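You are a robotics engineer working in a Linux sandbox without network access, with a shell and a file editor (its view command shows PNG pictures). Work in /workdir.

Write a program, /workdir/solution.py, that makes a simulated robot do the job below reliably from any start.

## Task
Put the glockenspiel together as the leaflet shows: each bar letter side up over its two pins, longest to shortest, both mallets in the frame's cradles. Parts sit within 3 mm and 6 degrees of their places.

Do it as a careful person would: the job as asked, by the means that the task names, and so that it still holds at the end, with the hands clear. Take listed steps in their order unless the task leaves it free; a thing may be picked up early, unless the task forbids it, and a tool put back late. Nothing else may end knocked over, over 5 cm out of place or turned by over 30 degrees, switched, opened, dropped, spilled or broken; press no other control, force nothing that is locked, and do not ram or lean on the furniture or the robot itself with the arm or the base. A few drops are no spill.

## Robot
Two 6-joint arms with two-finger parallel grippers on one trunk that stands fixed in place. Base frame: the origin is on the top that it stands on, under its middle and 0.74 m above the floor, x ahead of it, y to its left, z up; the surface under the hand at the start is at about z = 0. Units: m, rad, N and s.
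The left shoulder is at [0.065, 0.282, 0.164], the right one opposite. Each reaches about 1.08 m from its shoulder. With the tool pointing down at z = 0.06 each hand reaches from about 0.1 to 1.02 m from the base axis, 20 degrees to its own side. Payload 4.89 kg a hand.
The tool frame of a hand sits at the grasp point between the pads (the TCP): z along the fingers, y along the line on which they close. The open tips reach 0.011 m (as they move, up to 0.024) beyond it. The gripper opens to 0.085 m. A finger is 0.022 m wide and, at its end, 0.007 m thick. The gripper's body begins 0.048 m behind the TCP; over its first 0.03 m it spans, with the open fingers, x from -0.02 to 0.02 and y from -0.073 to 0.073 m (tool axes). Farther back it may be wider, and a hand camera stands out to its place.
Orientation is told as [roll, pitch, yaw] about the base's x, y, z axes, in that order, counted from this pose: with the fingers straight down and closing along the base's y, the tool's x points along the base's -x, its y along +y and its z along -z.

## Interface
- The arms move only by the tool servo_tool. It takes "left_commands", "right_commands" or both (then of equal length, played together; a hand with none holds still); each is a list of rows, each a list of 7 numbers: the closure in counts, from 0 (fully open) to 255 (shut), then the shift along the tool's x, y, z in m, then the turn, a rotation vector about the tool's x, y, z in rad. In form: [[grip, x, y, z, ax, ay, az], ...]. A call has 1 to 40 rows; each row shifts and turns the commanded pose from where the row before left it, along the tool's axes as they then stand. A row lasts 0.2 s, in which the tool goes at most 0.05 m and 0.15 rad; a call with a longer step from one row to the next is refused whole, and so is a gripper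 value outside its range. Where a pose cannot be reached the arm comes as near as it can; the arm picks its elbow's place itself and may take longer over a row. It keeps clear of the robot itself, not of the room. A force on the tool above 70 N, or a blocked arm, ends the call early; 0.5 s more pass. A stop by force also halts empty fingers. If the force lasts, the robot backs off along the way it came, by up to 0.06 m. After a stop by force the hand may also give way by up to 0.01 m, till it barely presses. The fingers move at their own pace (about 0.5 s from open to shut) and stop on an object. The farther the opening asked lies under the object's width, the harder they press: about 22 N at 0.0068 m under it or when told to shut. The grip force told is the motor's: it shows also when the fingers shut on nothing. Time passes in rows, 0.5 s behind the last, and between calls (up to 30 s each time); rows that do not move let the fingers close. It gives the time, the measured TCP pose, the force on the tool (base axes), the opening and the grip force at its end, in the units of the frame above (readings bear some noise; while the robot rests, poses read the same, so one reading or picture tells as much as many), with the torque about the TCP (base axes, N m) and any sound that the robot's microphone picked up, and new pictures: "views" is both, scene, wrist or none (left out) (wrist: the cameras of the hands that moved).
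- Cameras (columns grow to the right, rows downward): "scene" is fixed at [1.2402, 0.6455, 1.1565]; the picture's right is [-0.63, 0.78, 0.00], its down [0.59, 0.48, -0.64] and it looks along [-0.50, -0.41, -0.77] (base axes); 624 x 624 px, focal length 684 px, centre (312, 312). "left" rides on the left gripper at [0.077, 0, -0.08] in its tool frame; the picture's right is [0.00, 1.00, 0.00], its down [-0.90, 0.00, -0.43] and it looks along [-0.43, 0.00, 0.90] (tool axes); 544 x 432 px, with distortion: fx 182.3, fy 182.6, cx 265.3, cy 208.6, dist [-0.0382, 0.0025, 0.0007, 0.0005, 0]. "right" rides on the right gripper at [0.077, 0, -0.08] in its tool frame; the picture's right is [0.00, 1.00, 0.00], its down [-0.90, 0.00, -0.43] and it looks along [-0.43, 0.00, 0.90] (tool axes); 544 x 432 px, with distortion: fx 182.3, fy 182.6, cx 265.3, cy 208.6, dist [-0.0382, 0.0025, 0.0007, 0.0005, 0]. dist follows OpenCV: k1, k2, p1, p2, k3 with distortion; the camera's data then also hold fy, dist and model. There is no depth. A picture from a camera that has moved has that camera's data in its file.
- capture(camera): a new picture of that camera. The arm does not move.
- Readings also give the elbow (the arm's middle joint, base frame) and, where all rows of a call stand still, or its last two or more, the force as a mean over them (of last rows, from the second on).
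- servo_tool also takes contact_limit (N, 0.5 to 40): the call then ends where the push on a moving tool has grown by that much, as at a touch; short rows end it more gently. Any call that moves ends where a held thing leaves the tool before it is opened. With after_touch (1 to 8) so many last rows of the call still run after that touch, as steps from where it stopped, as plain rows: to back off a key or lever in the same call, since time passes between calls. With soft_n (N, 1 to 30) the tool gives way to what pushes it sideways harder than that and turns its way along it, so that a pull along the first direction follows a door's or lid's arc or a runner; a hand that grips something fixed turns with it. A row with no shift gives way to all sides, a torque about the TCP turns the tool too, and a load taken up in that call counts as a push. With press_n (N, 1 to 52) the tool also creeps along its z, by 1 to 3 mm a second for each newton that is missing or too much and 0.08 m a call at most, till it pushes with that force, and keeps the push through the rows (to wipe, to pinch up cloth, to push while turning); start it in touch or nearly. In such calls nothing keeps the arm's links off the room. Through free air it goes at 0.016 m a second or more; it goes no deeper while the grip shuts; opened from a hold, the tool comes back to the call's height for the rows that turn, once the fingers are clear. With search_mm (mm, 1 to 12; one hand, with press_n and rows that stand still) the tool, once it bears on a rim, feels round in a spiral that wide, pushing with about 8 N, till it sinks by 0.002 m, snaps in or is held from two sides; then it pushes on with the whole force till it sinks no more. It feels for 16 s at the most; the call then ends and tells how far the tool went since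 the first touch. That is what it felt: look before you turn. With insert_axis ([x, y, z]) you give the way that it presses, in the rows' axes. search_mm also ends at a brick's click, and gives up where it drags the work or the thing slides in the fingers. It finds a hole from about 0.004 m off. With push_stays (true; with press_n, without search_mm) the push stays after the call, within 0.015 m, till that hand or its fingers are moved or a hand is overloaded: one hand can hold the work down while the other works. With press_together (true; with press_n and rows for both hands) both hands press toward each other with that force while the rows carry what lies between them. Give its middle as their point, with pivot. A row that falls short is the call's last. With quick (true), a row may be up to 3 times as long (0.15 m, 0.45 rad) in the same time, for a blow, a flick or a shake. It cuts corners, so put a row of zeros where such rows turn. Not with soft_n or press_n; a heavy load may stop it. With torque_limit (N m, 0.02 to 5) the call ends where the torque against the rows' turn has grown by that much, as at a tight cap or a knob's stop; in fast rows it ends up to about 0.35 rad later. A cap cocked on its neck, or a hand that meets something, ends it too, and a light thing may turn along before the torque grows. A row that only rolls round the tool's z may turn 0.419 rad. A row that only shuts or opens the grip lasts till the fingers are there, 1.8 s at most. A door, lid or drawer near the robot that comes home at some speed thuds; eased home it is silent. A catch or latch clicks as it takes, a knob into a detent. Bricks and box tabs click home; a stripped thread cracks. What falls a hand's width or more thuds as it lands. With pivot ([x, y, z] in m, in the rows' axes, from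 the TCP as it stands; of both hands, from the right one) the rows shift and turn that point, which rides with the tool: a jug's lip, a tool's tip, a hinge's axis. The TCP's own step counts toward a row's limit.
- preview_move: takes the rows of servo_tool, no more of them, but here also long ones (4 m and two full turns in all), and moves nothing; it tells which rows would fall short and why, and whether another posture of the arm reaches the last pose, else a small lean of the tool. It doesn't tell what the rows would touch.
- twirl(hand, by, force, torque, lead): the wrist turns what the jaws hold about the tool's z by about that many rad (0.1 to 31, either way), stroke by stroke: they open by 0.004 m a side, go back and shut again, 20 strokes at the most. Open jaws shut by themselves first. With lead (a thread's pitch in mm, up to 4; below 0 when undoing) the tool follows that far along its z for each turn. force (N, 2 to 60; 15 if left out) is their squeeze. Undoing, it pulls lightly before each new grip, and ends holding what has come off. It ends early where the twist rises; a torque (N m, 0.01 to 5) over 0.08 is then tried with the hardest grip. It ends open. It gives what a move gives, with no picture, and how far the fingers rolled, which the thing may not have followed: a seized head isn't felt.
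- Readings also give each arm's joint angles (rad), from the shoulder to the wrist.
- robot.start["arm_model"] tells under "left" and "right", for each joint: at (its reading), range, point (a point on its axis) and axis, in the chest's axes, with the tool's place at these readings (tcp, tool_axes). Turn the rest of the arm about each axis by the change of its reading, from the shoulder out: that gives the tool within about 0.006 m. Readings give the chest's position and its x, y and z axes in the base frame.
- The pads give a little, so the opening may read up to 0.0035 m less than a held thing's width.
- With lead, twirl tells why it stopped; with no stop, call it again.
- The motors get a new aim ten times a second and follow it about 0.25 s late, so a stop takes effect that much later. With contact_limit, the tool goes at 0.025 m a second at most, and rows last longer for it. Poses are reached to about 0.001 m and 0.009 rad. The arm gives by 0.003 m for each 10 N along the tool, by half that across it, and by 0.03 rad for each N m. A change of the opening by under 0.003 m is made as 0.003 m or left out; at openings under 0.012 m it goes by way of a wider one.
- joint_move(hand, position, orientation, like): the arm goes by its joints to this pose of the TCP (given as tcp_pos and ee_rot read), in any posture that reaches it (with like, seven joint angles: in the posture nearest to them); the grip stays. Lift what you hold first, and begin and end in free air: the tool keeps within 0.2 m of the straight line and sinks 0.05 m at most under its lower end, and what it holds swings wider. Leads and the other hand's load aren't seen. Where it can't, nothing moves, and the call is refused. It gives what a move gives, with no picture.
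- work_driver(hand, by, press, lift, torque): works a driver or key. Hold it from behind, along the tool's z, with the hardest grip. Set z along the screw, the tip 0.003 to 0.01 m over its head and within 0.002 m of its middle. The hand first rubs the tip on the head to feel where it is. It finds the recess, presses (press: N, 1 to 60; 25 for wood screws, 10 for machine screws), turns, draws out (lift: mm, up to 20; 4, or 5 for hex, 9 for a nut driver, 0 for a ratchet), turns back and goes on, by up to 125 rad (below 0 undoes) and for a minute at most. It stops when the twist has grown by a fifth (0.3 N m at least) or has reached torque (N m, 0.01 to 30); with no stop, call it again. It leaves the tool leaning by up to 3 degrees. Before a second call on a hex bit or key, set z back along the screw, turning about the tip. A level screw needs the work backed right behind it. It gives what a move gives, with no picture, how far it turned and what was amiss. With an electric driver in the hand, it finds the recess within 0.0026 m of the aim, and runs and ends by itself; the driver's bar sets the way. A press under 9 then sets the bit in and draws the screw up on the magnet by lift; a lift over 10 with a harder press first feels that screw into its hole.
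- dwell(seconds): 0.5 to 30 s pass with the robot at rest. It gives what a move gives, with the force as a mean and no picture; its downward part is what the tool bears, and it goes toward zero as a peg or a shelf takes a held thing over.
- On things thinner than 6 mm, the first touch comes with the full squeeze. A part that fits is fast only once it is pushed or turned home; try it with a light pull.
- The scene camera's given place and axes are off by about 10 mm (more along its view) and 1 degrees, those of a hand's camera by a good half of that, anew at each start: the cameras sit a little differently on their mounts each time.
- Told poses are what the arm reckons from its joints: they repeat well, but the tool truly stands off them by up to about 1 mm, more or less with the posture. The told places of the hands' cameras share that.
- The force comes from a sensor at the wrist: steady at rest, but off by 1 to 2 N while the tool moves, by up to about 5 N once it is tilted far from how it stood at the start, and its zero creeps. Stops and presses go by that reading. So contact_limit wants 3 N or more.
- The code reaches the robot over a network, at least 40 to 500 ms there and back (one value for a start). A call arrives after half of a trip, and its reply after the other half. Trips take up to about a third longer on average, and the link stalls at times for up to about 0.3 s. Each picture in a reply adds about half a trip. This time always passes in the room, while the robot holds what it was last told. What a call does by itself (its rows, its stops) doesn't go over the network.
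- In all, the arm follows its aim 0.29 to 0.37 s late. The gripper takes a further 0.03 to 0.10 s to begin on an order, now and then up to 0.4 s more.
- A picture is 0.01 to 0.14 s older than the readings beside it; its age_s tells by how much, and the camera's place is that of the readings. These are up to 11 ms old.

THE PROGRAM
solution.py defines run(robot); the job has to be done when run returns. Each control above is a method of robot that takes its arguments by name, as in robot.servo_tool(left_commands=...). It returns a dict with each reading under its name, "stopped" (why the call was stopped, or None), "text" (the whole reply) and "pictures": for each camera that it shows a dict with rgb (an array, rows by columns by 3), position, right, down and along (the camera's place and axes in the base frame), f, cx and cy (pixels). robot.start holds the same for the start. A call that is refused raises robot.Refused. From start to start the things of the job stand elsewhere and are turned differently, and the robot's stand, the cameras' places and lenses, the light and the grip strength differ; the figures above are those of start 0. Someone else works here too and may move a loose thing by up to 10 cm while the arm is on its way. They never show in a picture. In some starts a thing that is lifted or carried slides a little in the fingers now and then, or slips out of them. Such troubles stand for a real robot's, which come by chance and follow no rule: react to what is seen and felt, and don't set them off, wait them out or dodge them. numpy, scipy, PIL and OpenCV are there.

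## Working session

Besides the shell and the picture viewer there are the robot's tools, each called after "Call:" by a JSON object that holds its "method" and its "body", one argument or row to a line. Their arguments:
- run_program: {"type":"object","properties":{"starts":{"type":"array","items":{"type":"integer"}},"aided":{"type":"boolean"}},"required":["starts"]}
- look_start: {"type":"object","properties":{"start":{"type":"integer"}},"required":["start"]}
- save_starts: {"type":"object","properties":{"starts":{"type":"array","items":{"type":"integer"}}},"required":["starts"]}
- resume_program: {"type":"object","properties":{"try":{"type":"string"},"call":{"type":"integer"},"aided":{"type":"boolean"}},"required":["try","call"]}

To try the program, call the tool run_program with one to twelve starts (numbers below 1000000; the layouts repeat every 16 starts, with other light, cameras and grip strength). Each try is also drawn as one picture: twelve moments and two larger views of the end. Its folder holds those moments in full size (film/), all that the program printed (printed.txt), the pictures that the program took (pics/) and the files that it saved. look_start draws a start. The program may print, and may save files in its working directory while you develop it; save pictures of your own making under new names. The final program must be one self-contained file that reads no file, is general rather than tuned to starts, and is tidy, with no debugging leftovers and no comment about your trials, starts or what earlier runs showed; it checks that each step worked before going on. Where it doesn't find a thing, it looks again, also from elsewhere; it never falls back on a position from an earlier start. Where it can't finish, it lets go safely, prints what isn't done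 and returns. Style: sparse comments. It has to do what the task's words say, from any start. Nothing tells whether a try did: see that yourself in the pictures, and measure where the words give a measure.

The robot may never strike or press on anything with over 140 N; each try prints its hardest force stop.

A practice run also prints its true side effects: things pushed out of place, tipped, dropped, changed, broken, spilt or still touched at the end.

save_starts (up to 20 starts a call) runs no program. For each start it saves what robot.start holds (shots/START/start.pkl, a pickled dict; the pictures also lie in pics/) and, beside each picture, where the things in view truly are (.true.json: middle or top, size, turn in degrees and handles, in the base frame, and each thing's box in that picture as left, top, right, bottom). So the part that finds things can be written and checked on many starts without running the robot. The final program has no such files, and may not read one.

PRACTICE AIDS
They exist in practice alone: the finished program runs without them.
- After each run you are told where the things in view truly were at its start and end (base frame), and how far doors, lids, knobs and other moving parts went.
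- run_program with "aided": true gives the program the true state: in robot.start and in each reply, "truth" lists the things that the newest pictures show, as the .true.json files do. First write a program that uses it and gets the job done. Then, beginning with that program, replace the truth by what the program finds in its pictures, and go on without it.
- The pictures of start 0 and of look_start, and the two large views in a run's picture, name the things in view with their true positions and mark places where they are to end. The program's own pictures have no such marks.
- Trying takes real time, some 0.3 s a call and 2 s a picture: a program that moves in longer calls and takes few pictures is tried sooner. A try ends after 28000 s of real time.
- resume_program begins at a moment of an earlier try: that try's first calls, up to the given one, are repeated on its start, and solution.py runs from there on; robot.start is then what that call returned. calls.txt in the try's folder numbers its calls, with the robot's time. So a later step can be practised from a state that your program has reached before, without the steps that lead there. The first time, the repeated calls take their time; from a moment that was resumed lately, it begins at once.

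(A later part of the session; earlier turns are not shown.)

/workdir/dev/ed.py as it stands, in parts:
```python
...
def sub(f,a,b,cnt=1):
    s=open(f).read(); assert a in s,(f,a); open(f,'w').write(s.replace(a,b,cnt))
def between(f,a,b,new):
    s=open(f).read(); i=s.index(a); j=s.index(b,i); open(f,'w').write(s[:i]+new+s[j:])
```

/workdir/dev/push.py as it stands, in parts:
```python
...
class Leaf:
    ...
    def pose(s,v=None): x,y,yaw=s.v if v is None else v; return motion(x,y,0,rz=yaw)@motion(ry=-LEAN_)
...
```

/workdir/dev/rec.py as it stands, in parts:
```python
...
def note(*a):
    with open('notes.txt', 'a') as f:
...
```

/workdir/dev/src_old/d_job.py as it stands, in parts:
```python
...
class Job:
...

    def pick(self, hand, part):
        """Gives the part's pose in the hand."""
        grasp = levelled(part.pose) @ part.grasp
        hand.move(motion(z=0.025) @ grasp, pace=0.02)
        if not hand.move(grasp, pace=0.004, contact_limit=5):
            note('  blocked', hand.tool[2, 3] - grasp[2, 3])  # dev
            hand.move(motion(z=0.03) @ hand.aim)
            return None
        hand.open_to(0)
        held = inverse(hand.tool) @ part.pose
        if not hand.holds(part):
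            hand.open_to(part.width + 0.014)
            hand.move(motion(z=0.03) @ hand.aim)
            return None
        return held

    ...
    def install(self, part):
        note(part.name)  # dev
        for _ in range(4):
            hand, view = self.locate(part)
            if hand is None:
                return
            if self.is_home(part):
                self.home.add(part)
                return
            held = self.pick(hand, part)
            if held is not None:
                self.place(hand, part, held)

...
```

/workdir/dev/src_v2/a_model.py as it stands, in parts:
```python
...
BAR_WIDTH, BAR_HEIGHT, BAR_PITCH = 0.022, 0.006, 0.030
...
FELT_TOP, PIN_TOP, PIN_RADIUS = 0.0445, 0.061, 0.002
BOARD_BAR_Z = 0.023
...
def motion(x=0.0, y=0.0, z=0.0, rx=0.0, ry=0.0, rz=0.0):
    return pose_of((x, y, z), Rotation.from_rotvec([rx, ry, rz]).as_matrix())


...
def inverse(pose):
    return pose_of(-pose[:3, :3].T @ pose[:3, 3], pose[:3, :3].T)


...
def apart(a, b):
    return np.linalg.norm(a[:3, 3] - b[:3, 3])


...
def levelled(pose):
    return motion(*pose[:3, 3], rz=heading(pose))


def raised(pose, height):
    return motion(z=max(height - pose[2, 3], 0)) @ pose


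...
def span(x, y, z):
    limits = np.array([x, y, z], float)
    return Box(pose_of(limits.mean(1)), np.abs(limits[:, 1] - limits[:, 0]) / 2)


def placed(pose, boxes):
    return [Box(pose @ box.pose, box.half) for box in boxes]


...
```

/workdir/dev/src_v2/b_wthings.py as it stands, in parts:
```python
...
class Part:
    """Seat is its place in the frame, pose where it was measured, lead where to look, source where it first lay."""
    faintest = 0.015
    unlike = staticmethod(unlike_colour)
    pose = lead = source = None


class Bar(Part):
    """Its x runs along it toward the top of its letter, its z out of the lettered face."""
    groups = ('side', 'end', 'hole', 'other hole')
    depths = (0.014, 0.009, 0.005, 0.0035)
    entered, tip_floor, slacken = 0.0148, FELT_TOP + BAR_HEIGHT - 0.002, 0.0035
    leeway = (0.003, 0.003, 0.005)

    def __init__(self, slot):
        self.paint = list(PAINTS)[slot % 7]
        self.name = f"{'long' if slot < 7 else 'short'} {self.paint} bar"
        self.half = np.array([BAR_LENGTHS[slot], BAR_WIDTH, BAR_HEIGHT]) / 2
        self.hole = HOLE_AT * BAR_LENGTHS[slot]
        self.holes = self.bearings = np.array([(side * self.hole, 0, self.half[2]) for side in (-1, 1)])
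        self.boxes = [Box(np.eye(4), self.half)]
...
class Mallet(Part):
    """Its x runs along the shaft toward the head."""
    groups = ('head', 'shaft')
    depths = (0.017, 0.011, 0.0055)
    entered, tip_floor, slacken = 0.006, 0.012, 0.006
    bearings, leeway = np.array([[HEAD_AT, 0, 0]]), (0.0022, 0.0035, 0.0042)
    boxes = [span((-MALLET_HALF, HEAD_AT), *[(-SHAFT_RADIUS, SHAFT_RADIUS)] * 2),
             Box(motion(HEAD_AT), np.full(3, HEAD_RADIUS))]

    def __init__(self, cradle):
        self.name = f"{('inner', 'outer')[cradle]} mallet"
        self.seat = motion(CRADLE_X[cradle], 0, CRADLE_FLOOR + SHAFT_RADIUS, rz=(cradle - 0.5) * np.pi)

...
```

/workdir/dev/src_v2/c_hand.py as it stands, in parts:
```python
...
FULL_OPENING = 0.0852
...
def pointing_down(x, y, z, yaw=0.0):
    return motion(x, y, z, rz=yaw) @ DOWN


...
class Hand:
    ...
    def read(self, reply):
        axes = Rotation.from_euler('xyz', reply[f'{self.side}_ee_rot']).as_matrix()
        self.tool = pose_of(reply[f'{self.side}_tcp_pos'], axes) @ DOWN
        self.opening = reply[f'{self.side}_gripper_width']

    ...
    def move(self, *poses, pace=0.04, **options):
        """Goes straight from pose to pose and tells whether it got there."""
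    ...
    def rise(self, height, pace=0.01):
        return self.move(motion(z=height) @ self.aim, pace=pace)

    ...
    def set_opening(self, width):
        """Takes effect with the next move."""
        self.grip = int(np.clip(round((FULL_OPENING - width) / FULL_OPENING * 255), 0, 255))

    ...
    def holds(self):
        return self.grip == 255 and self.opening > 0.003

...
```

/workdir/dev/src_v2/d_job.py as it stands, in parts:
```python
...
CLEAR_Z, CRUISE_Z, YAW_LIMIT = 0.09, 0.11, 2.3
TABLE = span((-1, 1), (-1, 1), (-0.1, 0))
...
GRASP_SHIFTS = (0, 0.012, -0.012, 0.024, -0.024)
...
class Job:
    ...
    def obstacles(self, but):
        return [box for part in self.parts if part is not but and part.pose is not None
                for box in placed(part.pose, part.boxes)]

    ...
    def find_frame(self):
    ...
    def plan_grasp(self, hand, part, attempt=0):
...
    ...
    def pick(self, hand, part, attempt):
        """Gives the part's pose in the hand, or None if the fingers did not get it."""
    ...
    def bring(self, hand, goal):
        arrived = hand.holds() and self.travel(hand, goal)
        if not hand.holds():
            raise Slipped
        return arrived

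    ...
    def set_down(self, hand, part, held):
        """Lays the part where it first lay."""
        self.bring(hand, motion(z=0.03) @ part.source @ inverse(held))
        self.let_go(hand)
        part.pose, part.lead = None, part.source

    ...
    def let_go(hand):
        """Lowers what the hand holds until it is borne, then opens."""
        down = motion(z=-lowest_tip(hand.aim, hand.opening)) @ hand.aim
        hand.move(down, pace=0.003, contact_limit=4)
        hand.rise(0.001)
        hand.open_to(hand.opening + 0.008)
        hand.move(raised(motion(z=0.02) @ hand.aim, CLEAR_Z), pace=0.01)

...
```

```bash
cd /workdir && cat src/d_job.py
```

```text
# ---------------------------------------------------------------- the job

CLEAR_Z, CRUISE_Z, YAW_LIMIT = 0.09, 0.11, 2.3
TABLE = span((-1, 1), (-1, 1), (-0.1, 0))
# Places to search from, as x, y outward, z and yaw of the tool.
LOOKOUTS = [(0.46, 0.30, 0.25, 0), (0.50, 0.05, 0.25, 0), (0.48, 0.35, 0.2, 1.57), (0.55, 0.15, 0.2, -1.57),
            (0.38, 0.35, 0.3, 0)]

# How far a fit may stray from its guess, along and about the thing's own axes.
FAR_SLACK = (0.01, 0.01, 0.01, 0.02, 0.03, 0.1)
NEAR_SLACK = (0.005, 0.005, 0.002, 0.02, 0.03, 0.05)
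SEATED_SLACK = (0.003, 0.003, 0.001, 0.01, 0.01, 0.03)
LOOSE_SLACK = (0.01, 0.01, 0.01, 0.2, 0.1, 0.1)
HELD_SLACK = (0.005, 0.002, 0.002, 0.005, 0.1, 0.02)
FRAME_SLACK = (0.01, 0.01, 0.002, 0.005, 0.005, 0.05)
ARM_SLACK = (0.001, 0.001, 0.001, 0.005, 0.005, 0.005)
KNOWN_FRAME_SLACK = (0.003, 0.003, 0.0004, 0.001, 0.002, 0.01)
WIDE_REACHES = (6, 4, 3, 2, 1.5, 1.5)

GRASP_SHIFTS = (0, 0.012, -0.012, 0.024, -0.024)
Grasp = namedtuple('Grasp', 'tool way_out depth width opening')


class Unfinished(Exception):
    pass


class Slipped(Exception):
    pass


def turned_like(pose, other):
    """The pose, end for end if that brings it nearer to the other's heading."""
    return pose if pose[:3, 0] @ other[:3, 0] >= 0 else pose @ motion(rz=np.pi)


def squared(held):
    """A part's pose in the hand once the pads have centred it and turned it to lie along them."""
    across = held[:3, np.abs(held[1, :3]).argmax()]
    return motion(y=-held[1, 3]) @ turned(held, np.cross(across, (0, np.sign(across[1]), 0)))


def rated_fits(views, part, guesses, slack, reaches=(4, 3, 2, 1.5)):
    """Fits of the guesses as (credit, pose), the best first; the credit is that of the two best views."""
    rated = []
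    for guess in guesses:
        fit = fit_outline(views, part, guess, slack, reaches)
        singles = [fit_outline([view], part, fit.pose, ARM_SLACK, (1.5,)) for view in views] if views[1:] else [fit]
        credits = [part.credit(view, pose, support) for view, (pose, [support]) in zip(views, singles)]
        rated.append((np.mean(sorted(credits)[-2:]), fit.pose))
    return sorted(rated, key=lambda entry: -entry[0])


def candidates(view, part):
    """Where one picture seems to show the part lying about level, as (credit, pose)."""
    rated = rated_fits([view], part, part.guesses(view)[:5], FAR_SLACK, (3, 2, 1.5))
    return [(credit, pose) for credit, pose in rated if credit > 0.6 and -0.012 < pose[2, 3] < 0.085]


def bars_on_boards(view, bars):
    rated = [(credit, pose, bar) for bar in bars for credit, pose in candidates(view, bar)
             if abs(pose[2, 3] - BOARD_BAR_Z) < 0.016 and np.linalg.norm((pose[:3, 3] - view.eye)[:2]) < 0.3]
    found = {}
    for credit, pose, bar in sorted(rated, key=lambda entry: -entry[0]):
        if credit > 0.8 and bar not in found and all(apart(pose, other) > 0.025 for other in found.values()):
            found[bar] = turned_like(pose, motion(rz=-np.pi / 2))
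    return found


class Job:
    def __init__(self, robot):
        self.hands = self.right, self.left = Hand(robot, 'right'), Hand(robot, 'left')
        self.frame = Frame()
        self.bars = [Bar(slot) for slot in range(len(BAR_LENGTHS))]
        self.mallets = [Mallet(0), Mallet(1)]
        self.parts = self.bars + self.mallets
        self.home = []

    # ---- getting about

    def middle(self):
        return (0.42, 0.03) if self.frame.pose is None else self.frame.pose[:2, 3]

    def hand_for(self, pose):
        for hand in self.hands:
            if apart(hand.tool, pose) < 0.15:
                return hand
        return self.left if pose[1, 3] > self.middle()[1] + 0.03 else self.right

    def route(self, start, goal):
        """Up, forward of the leaflet, across and down. Coming from the side, the hand turns before the frame."""
        turn = yaw_of(goal) - yaw_of(start)
        if apart(start, goal) < 0.045 and abs(turn) < 0.3:
            return [goal]
        front, middle = self.middle()
        ends = [raised(pose, CRUISE_Z) for pose in (start, goal)]
        first, last = (motion(max(front - pose[0, 3], 0)) @ pose for pose in ends)
        way, outside = (last - first)[:3, 3], abs(first[1, 3] - middle) - 0.25
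        if 0 < outside < abs(way[1]):
            way = way * outside / abs(way[1])
        halfway = motion(*way / 2) @ turned(first, (0, 0, turn / 2))
        return [ends[0], first, halfway, pose_of(first[:3, 3] + way, last[:3, :3]), last, ends[1], goal]

    def park(self, hand):
        """High up rather than far out, where the shoulder would swing into the leaflet."""
        goal = pointing_down(0.48, 0.32 * hand.sign, 0.5)
        if apart(hand.aim, goal) > 0.02:
            hand.move(*self.route(hand.aim, goal))

    def travel(self, hand, goal):
        self.park(self.right if hand is self.left else self.left)
        return hand.move(*self.route(hand.aim, goal))

    def look_from(self, hand, goal):
        self.travel(hand, goal)
        return hand.look()

    def obstacles(self, but):
        return [box for part in self.parts if part is not but and part.pose is not None
                for box in placed(part.pose, part.boxes)]

    # ---- the cameras and the frame

    def calibrate(self, hand):
        """Finds the bars on the hand's side and, from several views of them, how its camera sits."""
        for x, y, z, yaw in LOOKOUTS:
            view = self.look_from(hand, pointing_down(x, y * hand.sign, z, yaw))
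            found = {bar: pose for bar, pose in bars_on_boards(view, self.bars).items() if pose[1, 3] * hand.sign > 0.1}
            if len(found) < 3:
                continue
            views, sightings = [view], [(view, bar, pose) for bar, pose in found.items()]
            x, y, _ = np.median([pose[:3, 3] for pose in found.values()], 0)
            for ahead, inward, yaw in ((0, 0.12, hand.sign), (0.03, 0.09, 0), (0, 0.09, -hand.sign)):
                goal = pointing_down(min(x + ahead, 0.5), y - inward * hand.sign, CRUISE_Z, yaw * np.pi / 2)
                views.append(self.look_from(hand, goal))
                sightings += [(views[-1], bar, pose) for bar, pose in bars_on_boards(views[-1], found).items()
                              if apart(pose, found[bar]) < 0.035]
            mount, error = solve_mount(hand.mount, sightings)
            if error < 0.3 and len(sightings) >= 10:
                hand.mount = mount
                for view in views:
                    view.remount(mount)
                    for bar, pose in bars_on_boards(view, self.bars).items():
                        if pose[1, 3] * hand.sign > 0.1 and abs(pose[2, 3] - BOARD_BAR_Z) < 0.005:
                            bar.pose = bar.lead = levelled(pose)
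                return
        raise Unfinished(f'the {hand.side} hand finds no bars to set its camera by')

    def set_frame(self, pose):
        self.frame.pose = motion(*pose[:2, 3], rz=heading(pose))
        for part in self.home:
            part.pose = self.frame.pose @ part.seat

    def frame_guesses(self, view):
        """From the dark felts while they show, and from the bars that already lie on them."""
        guesses = match_stencil(view, view.darkness(), self.frame.stencil, 0.22, np.r_[0.44, view.eye[1], FELT_TOP],
                                0.22, np.radians(np.arange(-40, 41, 2)), 4)
        for bar in self.bars:
            if bar in self.home:
                guesses += [turned_like(pose, bar.seat) @ inverse(bar.seat) for _, pose in candidates(view, bar)[:1]]
        return [motion(*pose[:2, 3], rz=heading(pose)) for pose in guesses]

    def find_frame(self):
        for x, y in ((0.5, self.middle()[1]), (0.5, 0.14), (0.5, -0.08), (0.56, 0.25), (0.56, -0.2)):
            view = self.look_from(self.hand_for(motion(x, y, 0.1)), pointing_down(x, y, 0.22))
            fits = [fit_outline([view], self.frame, guess, FRAME_SLACK,
                                hiding=[box for part in self.home for box in placed(guess @ part.seat, part.boxes)])
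                    for guess in self.frame_guesses(view)]
            note('frame', [(np.round(f.pose[:3, 3], 4).tolist(), round(heading(f.pose), 3), f.support) for f in fits][:3])  # dev
            fits = [fit for fit in fits if share(fit.support[0], 'cradle') > 0.6 and share(fit.support[0], 'felt', 'pin') > 0.5]
            if fits:
                self.set_frame(max(fits, key=lambda fit: share(fit.support[0], *self.frame.groups)).pose)
                return view
        raise Unfinished('the frame is not to be found')

    def refit_frame(self, view, hiding):
        """Corrects the frame's pose from a close view and tells whether the frame is still there."""
        fit = fit_outline([view], self.frame, self.frame.pose, KNOWN_FRAME_SLACK, hiding=hiding)
        note('  refit', np.round(motion_between(self.frame.pose, fit.pose) * 1000, 1), fit.support)  # dev
        if share(fit.support[0], 'felt', 'pin') < 0.48:
            return False
        self.set_frame(fit.pose)
        return True

    # ---- finding a part

    def glance(self, bar):
        """Measures a bar that still lies level where it was; gives the hand that is then over it."""
        hand = self.hand_for(bar.pose)
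        grasp = self.plan_grasp(hand, bar)
        hand.set_opening(BAR_WIDTH + 0.014)
        view = self.look_from(hand, raised(grasp.tool, bar.pose[2, 3] + 0.062))
        credit, pose = rated_fits([view], bar, [bar.pose], NEAR_SLACK, WIDE_REACHES)[0]
        note('  glance', round(credit, 2), np.round(motion_between(bar.pose, pose) * 1000, 1))  # dev
        if credit < 0.8 or pose[2, 2] < np.cos(0.06):
            return None
        bar.pose = bar.oriented([view], levelled(pose))
        return hand

    def survey(self, part, lead):
        """Looks at a place from three sides for the part, however it lies; gives the hand that found it."""
        hand = self.hand_for(lead)
        hand.set_opening(FULL_OPENING)
        x, y = np.clip(lead[:2, 3], (0.37, -0.42), (0.7, 0.42))
        yaws = sorted((-np.pi / 2, 0, np.pi / 2), reverse=yaw_of(hand.aim) > 0)
        views = [self.look_from(hand, pointing_down(x, y, 0.13, yaw)) for yaw in yaws]
        rated = [(credit, pose) for credit, pose in rated_fits(views, part, part.starts(views), LOOSE_SLACK)
                 if credit > 0.75 and not self.taken(pose)]
        note('  survey', part.name, [(round(c, 2), np.round(p[:3, 3], 4).tolist(), round(heading(p), 3), round(p[2, 0], 3), round(p[2, 1], 2)) for c, p in rated[:3]])  # dev
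        if not rated:
            return None
        part.pose = part.choose(views, rated, self.frame.pose @ part.seat)
        return hand

    def taken(self, pose):
        return any(apart(pose, part.pose) < 0.012 and abs(pose[:3, 0] @ part.pose[:3, 0]) > 0.98 for part in self.home)

    def leads(self, part):
        if part.lead is not None:
            yield part.lead
        for (x, y, z, yaw), hand in product(LOOKOUTS, self.hands):
            hand.set_opening(FULL_OPENING)
            view = self.look_from(hand, pointing_down(x, y * hand.sign, z, yaw))
            poses = [pose for _, pose in candidates(view, part) if not self.taken(pose)]
            note('  search', part.name, [np.round(p[:3, 3], 3).tolist() for p in poses])  # dev
            yield from poses[:1]

    def locate(self, part):
        """Measures the part from close by, searching for it if need be; gives the hand that is then over it."""
        if part in self.bars and part.pose is not None:
            hand = self.glance(part)
            if hand:
                return hand
            self.find_frame()
        part.pose = None
        return next(filter(None, (self.survey(part, lead) for lead in self.leads(part))), None)

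    def astray(self, part, pose):
        """How far the pose is from the part's seat, as a multiple of what passes."""
        off = inverse(self.frame.pose @ part.seat) @ pose
        gaps = (carry(off, part.bearings) - part.bearings) / part.leeway
        note('  astray?', np.round(gaps, 2).tolist(), np.round(motion_between(np.eye(4), off)[3:], 3))  # dev
        return max(np.abs(gaps).max(), np.linalg.norm(motion_between(np.eye(4), off)[3:]) / 0.09)

    def is_home(self, part):
        if 1 < self.astray(part, part.pose) < 10:
            self.find_frame()
        return self.astray(part, part.pose) <= 1

    def inspect(self):
        """Looks the whole frame over and stops trusting what no longer seems to lie in its seat."""
        view = self.find_frame()
        for part in list(self.home):
            credit, pose = rated_fits([view], part, [part.pose], SEATED_SLACK)[0]
            note('  inspect', part.name, round(credit, 2))  # dev
            if credit < 0.45 or self.astray(part, pose) > 1.5:
                self.home.remove(part)
                part.lead = part.pose
        for mallet in self.mallets:
            if mallet.lead is None:
                mallet.lead = next((pose for _, pose in candidates(view, mallet)), None)

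    # ---- handling a part

    def plan_grasp(self, hand, part, attempt=0):
        """The deepest hold for which the open fingers are clear of all that is known."""
        top, width = part.handle()
        if abs(yaw_of(top @ motion(rx=np.pi))) > YAW_LIMIT:
            top = top @ motion(rz=np.pi)
        # Leaning inward and away from the base keeps the shoulder off the leaflet and brings near places into reach.
        swing, radial = hand.swing(top), np.r_[top[:2, 3] - hand.base, 0]
        lean = np.clip(swing - 0.2, 0, 0.18) * -hand.sign * top[1, 0] * (attempt % 2 == 0)
        tilt = np.clip(max(swing - 0.35, 3 * (0.28 - np.linalg.norm(radial))), 0, 0.24)
        wrist = motion(z=tip_reach(width), rx=np.pi)
        obstacles = self.obstacles(part) + placed(self.frame.pose, self.frame.boxes) + [TABLE]
        holds = []
        for depth, along, room in product(part.depths, np.roll(GRASP_SHIFTS, -(attempt // 2)), (0.014, 0.008)):
            tips = top @ motion(along, 0, 0.011 * abs(np.sin(lean)) - depth, ry=lean)
            tool = turned(tips, np.cross((0, 0, tilt), unit(radial))) @ wrist
            holds.append(Grasp(tool, top[:3, 2], depth, width, width + room))
        grasp = next((hold for hold in holds if not any(
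            overlap(a, b) for a, b in product(placed(hold.tool, gripper_boxes(hold.opening)), obstacles))), holds[0])
        note('  grasp', hand.side, round(lean, 2), round(tilt, 2), grasp.depth, grasp.opening, np.round(motion_between(top, grasp.tool)[0], 3))  # dev
        return grasp

    def pick(self, hand, part, attempt):
        """Gives the part's pose in the hand, or None if the fingers did not get it."""
        grasp = self.plan_grasp(hand, part, attempt)
        above = motion(*0.025 * grasp.way_out) @ grasp.tool
        hand.set_opening(grasp.opening)
        if not self.travel(hand, above):
            return None
        if not hand.move(grasp.tool, pace=0.004, contact_limit=5):
            note('  blocked', hand.tool[2, 3] - grasp.tool[2, 3])  # dev
            hand.rise(0.002)
        if apart(hand.aim, grasp.tool) < grasp.depth - 0.002:
            hand.open_to(0)
            if hand.holds() and abs(hand.opening - grasp.width) < 0.0035:
                return squared(inverse(hand.tool) @ part.pose)
            hand.open_to(grasp.opening)
        hand.move(above, raised(above, CLEAR_Z), pace=0.01)
        return None

    def bring(self, hand, goal):
        arrived = hand.holds() and self.travel(hand, goal)
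        if not hand.holds():
            raise Slipped
        return arrived

    @staticmethod
    def refit_held(view, part, held):
        """Where the part is in the hand now; it may have slid."""
        pose = view.tool @ held
        credit, found = rated_fits([view], part, [pose], HELD_SLACK, (8,) + WIDE_REACHES)[0]
        if credit < 0.85:
            slides = product((-0.005, 0, 0.005), (0, -0.004, -0.008, -0.012), (-0.15, 0, 0.15))
            slid = rated_fits([view], part, [pose @ motion(x, 0, z, ry=pitch) for x, z, pitch in slides], HELD_SLACK)
            if slid[0][0] > credit + 0.08:
                credit, found = slid[0]
        note('  held', round(credit, 2), np.round(motion_between(pose, found) * 1000, 1))  # dev
        return inverse(view.tool) @ found if credit > 0.55 else held

    def at_seat(self, hand, part, held, lift, tip_floor):
        """The tool's pose with the part lift over its seat, or as much higher as keeps the fingertips off tip_floor."""
        tool = motion(z=lift) @ self.frame.pose @ part.seat @ inverse(held)
        return motion(z=max(tip_floor - lowest_tip(tool, hand.opening), 0)) @ tool

    def place(self, hand, part, held):
        """Lines the part up over its seat by sight and lowers it in. If it will not go in, it is put back."""
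        for _ in range(5):
            self.bring(hand, self.at_seat(hand, part, held, 0.026, PIN_TOP + 0.002))
            view = hand.look()
            held = self.refit_held(view, part, held)
            if not self.refit_frame(view, self.obstacles(part) + placed(view.tool @ held, part.boxes)):
                break
            above = self.at_seat(hand, part, held, 0.026, PIN_TOP + 0.002)
            if apart(above, hand.aim) > 0.003 or not self.bring(hand, above):
                continue
            touched = not hand.move(self.at_seat(hand, part, held, -0.003, part.tip_floor), pace=0.003, contact_limit=4)
            if not hand.holds():
                raise Slipped
            seat = self.frame.pose @ part.seat
            if touched: note('  touch', round(((hand.tool @ held)[2, 3] - seat[2, 3]) * 1000, 1))  # dev
            if not touched or (hand.tool @ held)[2, 3] - seat[2, 3] < part.entered:
                # Bars lie close: the finger beside the last one stays nearly put while the other opens.
                aside = motion(y=0.001 * (self.frame.pose[:3, 1] @ hand.aim[:3, 1]))
                hand.set_opening(hand.opening + part.slacken)
                hand.move(motion(z=0.001 * touched) @ hand.aim @ aside)
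                hand.move(raised(hand.aim, CLEAR_Z), pace=0.01)
                part.pose = part.lead = seat
                return
        self.set_down(hand, part, held)
        self.find_frame()

    def set_down(self, hand, part, held):
        """Lays the part where it first lay."""
        self.bring(hand, motion(z=0.03) @ part.source @ inverse(held))
        self.let_go(hand)
        part.pose, part.lead = None, part.source

    @staticmethod
    def let_go(hand):
        """Lowers what the hand holds until it is borne, then opens."""
        down = motion(z=-lowest_tip(hand.aim, hand.opening)) @ hand.aim
        hand.move(down, pace=0.003, contact_limit=4)
        hand.rise(0.001)
        hand.open_to(hand.opening + 0.008)
        hand.move(raised(motion(z=0.02) @ hand.aim, CLEAR_Z), pace=0.01)

    def install(self, part):
        note(part.name)  # dev
        failed_picks = 0
        for tries_left in range(6, -1, -1):
            hand = self.locate(part)
            if hand is None:
                return
            part.lead = part.pose
            if self.is_home(part):
                self.home.append(part)
                return
            if part.source is None:
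                part.source = part.pose
            if not tries_left or part.pose[2, 2] < 0.6:
                return
            held = self.pick(hand, part, failed_picks)
            if held is None:
                failed_picks += 1
                continue
            try:
                hand.rise(0.02)
                if abs(yaw_of(self.frame.pose @ part.seat @ inverse(held))) > YAW_LIMIT:
                    self.set_down(hand, part, held)
                else:
                    self.place(hand, part, held)
            except Slipped:
                note('  LOST', hand.opening, hand.tool[:3, 3])  # dev
                part.pose, part.lead = None, hand.tool

    def do(self):
        for hand in self.hands:
            self.calibrate(hand)
        for _ in range(3):
            self.inspect()
            missing = [part for part in self.parts if part not in self.home]
            for part in missing:
                self.install(part)
            if not missing:
                return

    def withdraw(self):
        for hand in self.hands:
            if hand.holds():
                self.let_go(hand)
        for hand in self.hands:
            self.park(hand)


def run(robot):
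    job = Job(robot)
    try:
        job.do()
    except (Unfinished, robot.Refused) as reason:
        print(f'Stopped: {reason}')
    finally:
        job.withdraw()
    missing = [part.name for part in job.parts if part not in job.home]
    print(f"Not in place: {', '.join(missing)}." if missing else 'The glockenspiel is together.')
```

View /workdir/v/a.png

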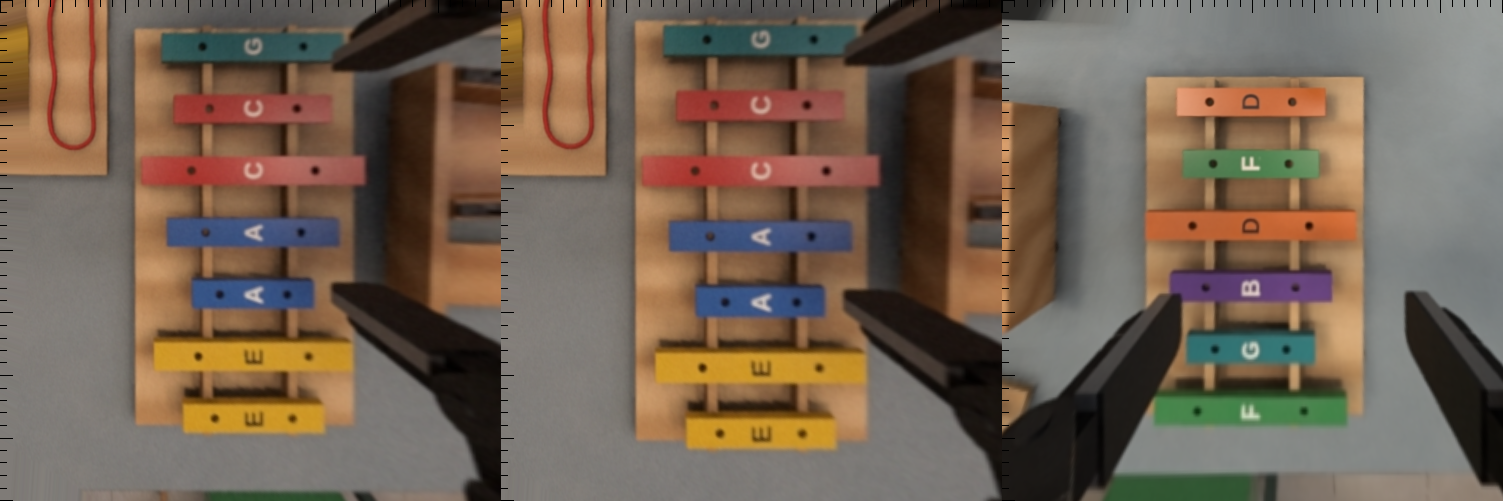

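```bash
cd /workdir && ls runs | tr '\n' ' ' | cut -c1-1500; echo; grep -H "LOST" runs/*/notes.txt | cut -c1-160; cat dev/rec.py; cat build.py; cat dev/ed.py
```

```text
002_start4 003_start0 004_start0 005_start0 006_start1 006_start2 006_start3 006_start4 006_start5 006_start6 007_start0 007_start2 007_start4 008_start0 009_start10 009_start11 009_start12 009_start13 009_start14 009_start15 009_start16 009_start18 009_start20 009_start7 009_start8 009_start9 010_start8 011_start9 012_start12 012_start3 012_start9 013_start12 014_start12 015_start12 015_start3 015_start4 015_start9 016_start32 016_start33 016_start34 016_start37 016_start38 016_start39 016_start40 016_start42 016_start43 016_start45 016_start46 016_start47 

runs/009_start10/notes.txt:[25]   LOST 0.0 [ 0.4173 -0.3423  0.1102]
runs/016_start32/notes.txt:[162]   LOST 0.0 [ 0.5778 -0.1173  0.1099]
runs/016_start37/notes.txt:[27]   LOST 0.0 [ 0.4199 -0.3066  0.0565]
runs/016_start37/notes.txt:[38]   LOST 0.0 [ 0.4183 -0.2951  0.1102]
runs/016_start38/notes.txt:[206]   LOST 0.0 [ 0.4931 -0.1719  0.1094]


# ---- development recorder
import pickle as _pk, time as _time, traceback as _tb
np.set_printoptions(suppress=True, linewidth=200)
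_REC = {'looks': [], 'calls': [], 'n': 0}
def note(*a):
    with open('notes.txt', 'a') as f:
        print(f"[{_REC['n']}]", *[str(x).replace('np.float64','') for x in a], file=f)
_look = Hand.look
def _rec_look(self):
    v = _look(self)
    _REC['looks'].append(dict(n=_REC['n'], side=self.side, pic=_REC['pic'], tool=v.tool, mount=self.mount, opening=self.opening))
    return v
Hand.look = _rec_look
class _Robot:
    def __init__(self, robot):
        self._r, self.start, self.Refused = robot, robot.start, robot.Refused
    def __getattr__(self, name):
        def call(**kw):
            r = getattr(self._r, name)(**kw)
            _REC['n'] += 1
            if name == 'capture':
                _REC['pic'] = {k: v for k, v in r['pictures'][kw['camera']].items() if k != 'rgb'}
            _REC['calls'].append(dict(n=_REC['n'], name=name, kw=kw, r={k: v for k, v in r.items() if k != 'pictures'}))
            if r.get('stopped'):
                note('   STOP', r['stopped'])
            for line in r['text'].splitlines():
                if any(w in line.lower() for w in ('sound', 'heard', 'thud')):
                    note('   TEXT', line)
            return r
        return call
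_run = run
def run(robot):
    t0 = _time.process_time()
    try:
        _run(_Robot(robot))
    except Exception:
        print(_tb.format_exc())
    print('cpu', round(_time.process_time() - t0, 1))
    _pk.dump(_REC, open('log.pkl', 'wb'))
import sys, glob
src = ''.join(open(f).read() for f in sorted(glob.glob('src/*.py')))
if 'final' in sys.argv:
    src = ''.join(l for l in src.splitlines(True) if not l.rstrip().endswith('# dev'))
else:
    for extra in sys.argv[1:]:
        src += open(extra).read()
    src += open('dev/rec.py').read()
compile(src, 'solution.py', 'exec')
open('solution.py', 'w').write(src)
print(len(src.splitlines()), 'lines')
T='src/b_wthings.py'; J='src/d_job.py'; H='src/c_hand.py'; V='src/b_vision.py'; M='src/a_model.py'
def sub(f,a,b,cnt=1):
    s=open(f).read(); assert a in s,(f,a); open(f,'w').write(s.replace(a,b,cnt))
def between(f,a,b,new):
    s=open(f).read(); i=s.index(a); j=s.index(b,i); open(f,'w').write(s[:i]+new+s[j:])
```

```bash
cd /workdir && cat > /tmp/e1.py <<'EOF'
import sys; sys.path.insert(0,'dev')
from ed import *
sub(T,"""    depths = (0.014, 0.009, 0.005, 0.0035)
    entered, tip_floor, slacken = 0.0148, FELT_TOP + BAR_HEIGHT - 0.002, 0.0035
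""","""    depths = (0.013, 0.009, 0.005, 0.0035)
    entered, tip_floor = 0.0148, FELT_TOP + BAR_HEIGHT + 0.0005
""")
sub(T,"entered, tip_floor, slacken = 0.006, 0.012, 0.006","entered, tip_floor = 0.006, 0.012")
sub(T,"    pose = lead = source = None\n","    pose = lead = source = None\n    setbacks = 0\n")
between(J,"                # Bars lie close","                hand.move(raised(hand.aim, CLEAR_Z), pace=0.01)\n                part.pose","""                hand.set_opening(hand.opening + 0.006)
                hand.rise(0.001 * touched)
""")
sub(J,"""                        if pose[1, 3] * hand.sign > 0.1 and abs(pose[2, 3] - BOARD_BAR_Z) < 0.005:
                            bar.pose = bar.lead = levelled(pose)
""","""                        on_board = pose[1, 3] * hand.sign > 0.1 and abs(pose[2, 3] - BOARD_BAR_Z) < 0.005
                        if on_board and (bar in found or bar.pose is None):
                            bar.pose = bar.lead = bar.source = levelled(pose)
""")
sub(J,"""TABLE = span((-1, 1), (-1, 1), (-0.1, 0))
""","""TABLE = span((-1, 1), (-1, 1), (-0.1, 0))
# The plate and the two rails of a board, around the middle of a bar that lies on it.
BOARD = [span((-0.09, 0.09), (-0.03, 0.03), (-0.023, -0.0165))] + [
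    span((side * 0.028, side * 0.04), (-0.03, 0.03), (-0.023, -0.003)) for side in (-1, 1)]
""")
sub(J,"""        obstacles = self.obstacles(part) + placed(self.frame.pose, self.frame.boxes) + [TABLE]
""","""        obstacles = self.obstacles(part) + placed(self.frame.pose, self.frame.boxes) + [TABLE] + [
            box for bar in self.bars if bar.source is not None for box in placed(bar.source, BOARD)]
""")
EOF
python /tmp/e1.py && grep -n "def plan_grasp" -A24 src/d_job.py | head -40; cat dev/rp.py dev/sumr.py dev/t6.py
```

```text
271:    def plan_grasp(self, hand, part, attempt=0):
272-        """The deepest hold for which the open fingers are clear of all that is known."""
273-        top, width = part.handle()
274-        if abs(yaw_of(top @ motion(rx=np.pi))) > YAW_LIMIT:
275-            top = top @ motion(rz=np.pi)
276-        # Leaning inward and away from the base keeps the shoulder off the leaflet and brings near places into reach.
277-        swing, radial = hand.swing(top), np.r_[top[:2, 3] - hand.base, 0]
278-        lean = np.clip(swing - 0.2, 0, 0.18) * -hand.sign * top[1, 0] * (attempt % 2 == 0)
279-        tilt = np.clip(max(swing - 0.35, 3 * (0.28 - np.linalg.norm(radial))), 0, 0.24)
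280-        wrist = motion(z=tip_reach(width), rx=np.pi)
281-        obstacles = self.obstacles(part) + placed(self.frame.pose, self.frame.boxes) + [TABLE] + [
282-            box for bar in self.bars if bar.source is not None for box in placed(bar.source, BOARD)]
283-        holds = []
284-        for depth, along, room in product(part.depths, np.roll(GRASP_SHIFTS, -(attempt // 2)), (0.014, 0.008)):
285-            tips = top @ motion(along, 0, 0.011 * abs(np.sin(lean)) - depth, ry=lean)
286-            tool = turned(tips, np.cross((0, 0, tilt), unit(radial))) @ wrist
287-            holds.append(Grasp(tool, top[:3, 2], depth, width, width + room))
288-        grasp = next((hold for hold in holds if not any(
289-            overlap(a, b) for a, b in product(placed(hold.tool, gripper_boxes(hold.opening)), obstacles))), holds[0])
290-        note('  grasp', hand.side, round(lean, 2), round(tilt, 2), grasp.depth, grasp.opening, np.round(motion_between(top, grasp.tool)[0], 3))  # dev
291-        return grasp
292-
293-    def pick(self, hand, part, attempt):
294-        """Gives the part's pose in the hand, or None if the fingers did not get it."""
295-        grasp = self.plan_grasp(hand, part, attempt)
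import sys,pickle,json,time,glob,os; sys.path.insert(0,'dev')
def note(*a): print(*a)
exec(''.join(open(f).read() for f in sorted(glob.glob('src/*.py'))))
from mont import mont
np.set_printoptions(suppress=True, linewidth=200)
class Run:
    def __init__(s,k):
        s.dir=glob.glob('runs/%03d_start%s'%(int(str(k).split(':')[0]),(str(k).split(':')+['*'])[1]))[0]; s.rec=pickle.load(open(s.dir+'/log.pkl','rb'))
        s.looks={l['n']:l for l in s.rec['looks']}; s.calls={c['n']:c for c in s.rec['calls']}
        s.files=dict(zip(s.looks,sorted((f for f in glob.glob(s.dir+'/pics/*.png') if '/000_' not in f),key=lambda f:int(os.path.basename(f).split('_')[0]))))
    def rgb(s,n): return cv2.imread(s.files[n])[...,::-1].copy()
    def view(s,n,mount=None):
        l=s.looks[n]; return View(dict(l['pic'],rgb=s.rgb(n)),l['tool'],l['mount'] if mount is None else mount,l['opening'])
def draw(v,items=(),k=3,crop=None,gamma=1.0):
    im=cv2.resize((255*(np.clip(v.rgb[...,::-1],0,255)/255)**gamma).astype(np.uint8),None,fx=k,fy=k,interpolation=cv2.INTER_CUBIC)
    P=lambda p:tuple(int(round(x)) for x in (p+0.5)*k-0.5)
    for thing,pose,*hid in items:
        e=find_edges(v,thing,pose,1.5,*hid); m=misfit(e,pose)
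        for p,q,f,d in zip(v.project(carry(pose,e.points)),e.pixels,e.found,m):
            cv2.circle(im,P(p),1,(0,255,0) if f and abs(d)<0.8 else (255,0,255),-1)
    if crop: im=im[crop[1]*k:crop[3]*k,crop[0]*k:crop[2]*k]
    return im
"""Short account of runs: oddities in the notes, and what was printed."""
import sys,glob,re
for d in sorted(sum((glob.glob('runs/%03d_start*'%int(k)) if ':' not in k else glob.glob('runs/%03d_start%s'%(int(k.split(':')[0]),k.split(':')[1])) for k in sys.argv[1:]),[]),key=lambda d:(d[5:8],int(d.split('start')[1]))):
    N=open(d+'/notes.txt').read().splitlines(); odd=[]; cur=''
    for l in N:
        m=re.match(r'\[(\d+)\] ((?:long|short|inner|outer) \w+)',l)
        if m: cur=m[2]; continue
        n=l.split(']')[0][1:]; b=l.split('] ',1)[1].strip(); w=b.split()
        if w[0] in('LOST','SHORT','blocked','search','TEXT','FORCED') or (w[0]=='touch' and 'mallet' not in cur) or (w[0]=='survey' and 'mallet' not in cur) or (w[0] in('glance','held') and float(w[1])<0.8): odd.append(f'{n}:{cur}:{b[:70]}')
        if w[0]=='STOP' and 'changed by as much' not in b and 'left the tool' not in b: odd.append(f'{n}:{b[:120]}')
    print(d[5:],'|',' '.join(open(d+'/printed.txt').read().split())[-300:],'| mount',[l.split('] ')[2].split()[:2] for l in N if 'mount' in l])
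    for o in odd[:14]: print('     ',o)
import sys; sys.path.insert(0,'dev')
from rp import *
R=Run(sys.argv[1])
for n in range(int(sys.argv[2]),int(sys.argv[3])+1):
    c=R.calls[n]; r=c['r']
    if c['name']=='capture':
        print(n,'capture',[(t['name'],t['centre'],t['yaw'],t['tilt']) for t in r.get('truth',[]) if len(sys.argv)>4 and sys.argv[4] in t['name']]); continue
    if c['name']=='preview_move': print(n,'preview',r['text'][:80]); continue
    h=[k for k in c['kw'] if k.endswith('commands')][0].split('_')[0]
    print(n,h,len(c['kw'][h+'_commands']),'t',r['time_s'],r[h+'_tcp_pos'],r[h+'_ee_rot'],'w',r[h+'_gripper_width'],r[h+'_finger_force'],'F',r[h+'_force'],r[h+'_ft_torque'],r['stopped'],[k for k in r if 'sound' in k])
```

```bash
cd /workdir && cat > /tmp/e2.py <<'EOF'
import sys; sys.path.insert(0,'dev')
from ed import *
sub(J,"def plan_grasp(self, hand, part, attempt=0):","def plan_grasp(self, hand, part):")
sub(J,"(attempt % 2 == 0)","(part.setbacks % 2 == 0)")
sub(J,"""        holds = []
        for depth, along, room in product(part.depths, np.roll(GRASP_SHIFTS, -(attempt // 2)), (0.014, 0.008)):
""","""        holds, rooms = [], (0.008,) if part.setbacks else (0.014, 0.008)
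        for depth, along, room in product(part.depths, np.roll(GRASP_SHIFTS, -part.setbacks), rooms):
""")
sub(J,"def pick(self, hand, part, attempt):","def pick(self, hand, part):")
sub(J,"self.plan_grasp(hand, part, attempt)","self.plan_grasp(hand, part)")
sub(J,"""        failed_picks = 0
        for tries_left in range(6, -1, -1):""","""        for tries_left in range(8, -1, -1):""")
sub(J,"self.pick(hand, part, failed_picks)","self.pick(hand, part)")
sub(J,"failed_picks += 1","part.setbacks += 1")
between(J,"    def set_down(self","    @staticmethod\n    def let_go",'''    def set_down(self, hand, part, held):
        """Lays the part where it first lay, or a bar on a vacated place that is nearer."""
        vacated = [bar.source for bar in self.home if part in self.bars and bar.source is not None]
        spot = min([part.source] + vacated, key=lambda pose: apart(pose, pointing_down(0.5, 0.3 * hand.sign, 0)))
        self.bring(hand, motion(z=0.03) @ spot @ inverse(held))
        self.let_go(hand)
        part.pose, part.lead = None, spot

''')
sub(J,"""        self.set_down(hand, part, held)
        self.find_frame()
""","""        part.setbacks += 1
        self.set_down(hand, part, held)
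        self.find_frame()
""")
EOF
python /tmp/e2.py
cat > dev/drops.py <<'EOF'


# ---- forced drops
_DROP = dict(rng=None, p=0.12, left=8)
_play = Hand.play
def _drop_play(self, steps, **options):
    if _DROP['rng'] is None:
        _DROP['rng'] = np.random.default_rng(int(abs(self.robot.start['pictures']['scene']['position'][0]) * 1e6) + int(self.robot.start['pictures']['scene']['rgb'].sum()))
    rng = _DROP['rng']
    steps = list(steps)
    if self.holds() and not options and len(steps) > 5 and _DROP['left'] and rng.random() < _DROP['p'] * 4:
        _DROP['left'] -= 1
        k = int(rng.integers(0, len(steps) - 2))
        wide = int(np.clip(round((FULL_OPENING - self.opening - 0.008) / FULL_OPENING * 255), 0, 255))
        rows = [[255 if i < k else wide, *map(float, s)] for i, s in enumerate(steps[:k + 4])]
        rows += [[wide, 0, 0, 0, 0, 0, 0]] * 2 + [[255, 0, 0, 0, 0, 0, 0]] * 2
        reply = self.robot.servo_tool(**{f'{self.side}_commands': rows[:40]}, views='none')
        self.read(reply)
        note('  FORCED', k, len(steps), np.round(self.tool[:3, 3], 3), self.opening)
        return False
    return _play(self, steps, **options)
Hand.play = _drop_play
EOF
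python build.py dev/drops.py
```

```text
1182 lines
```

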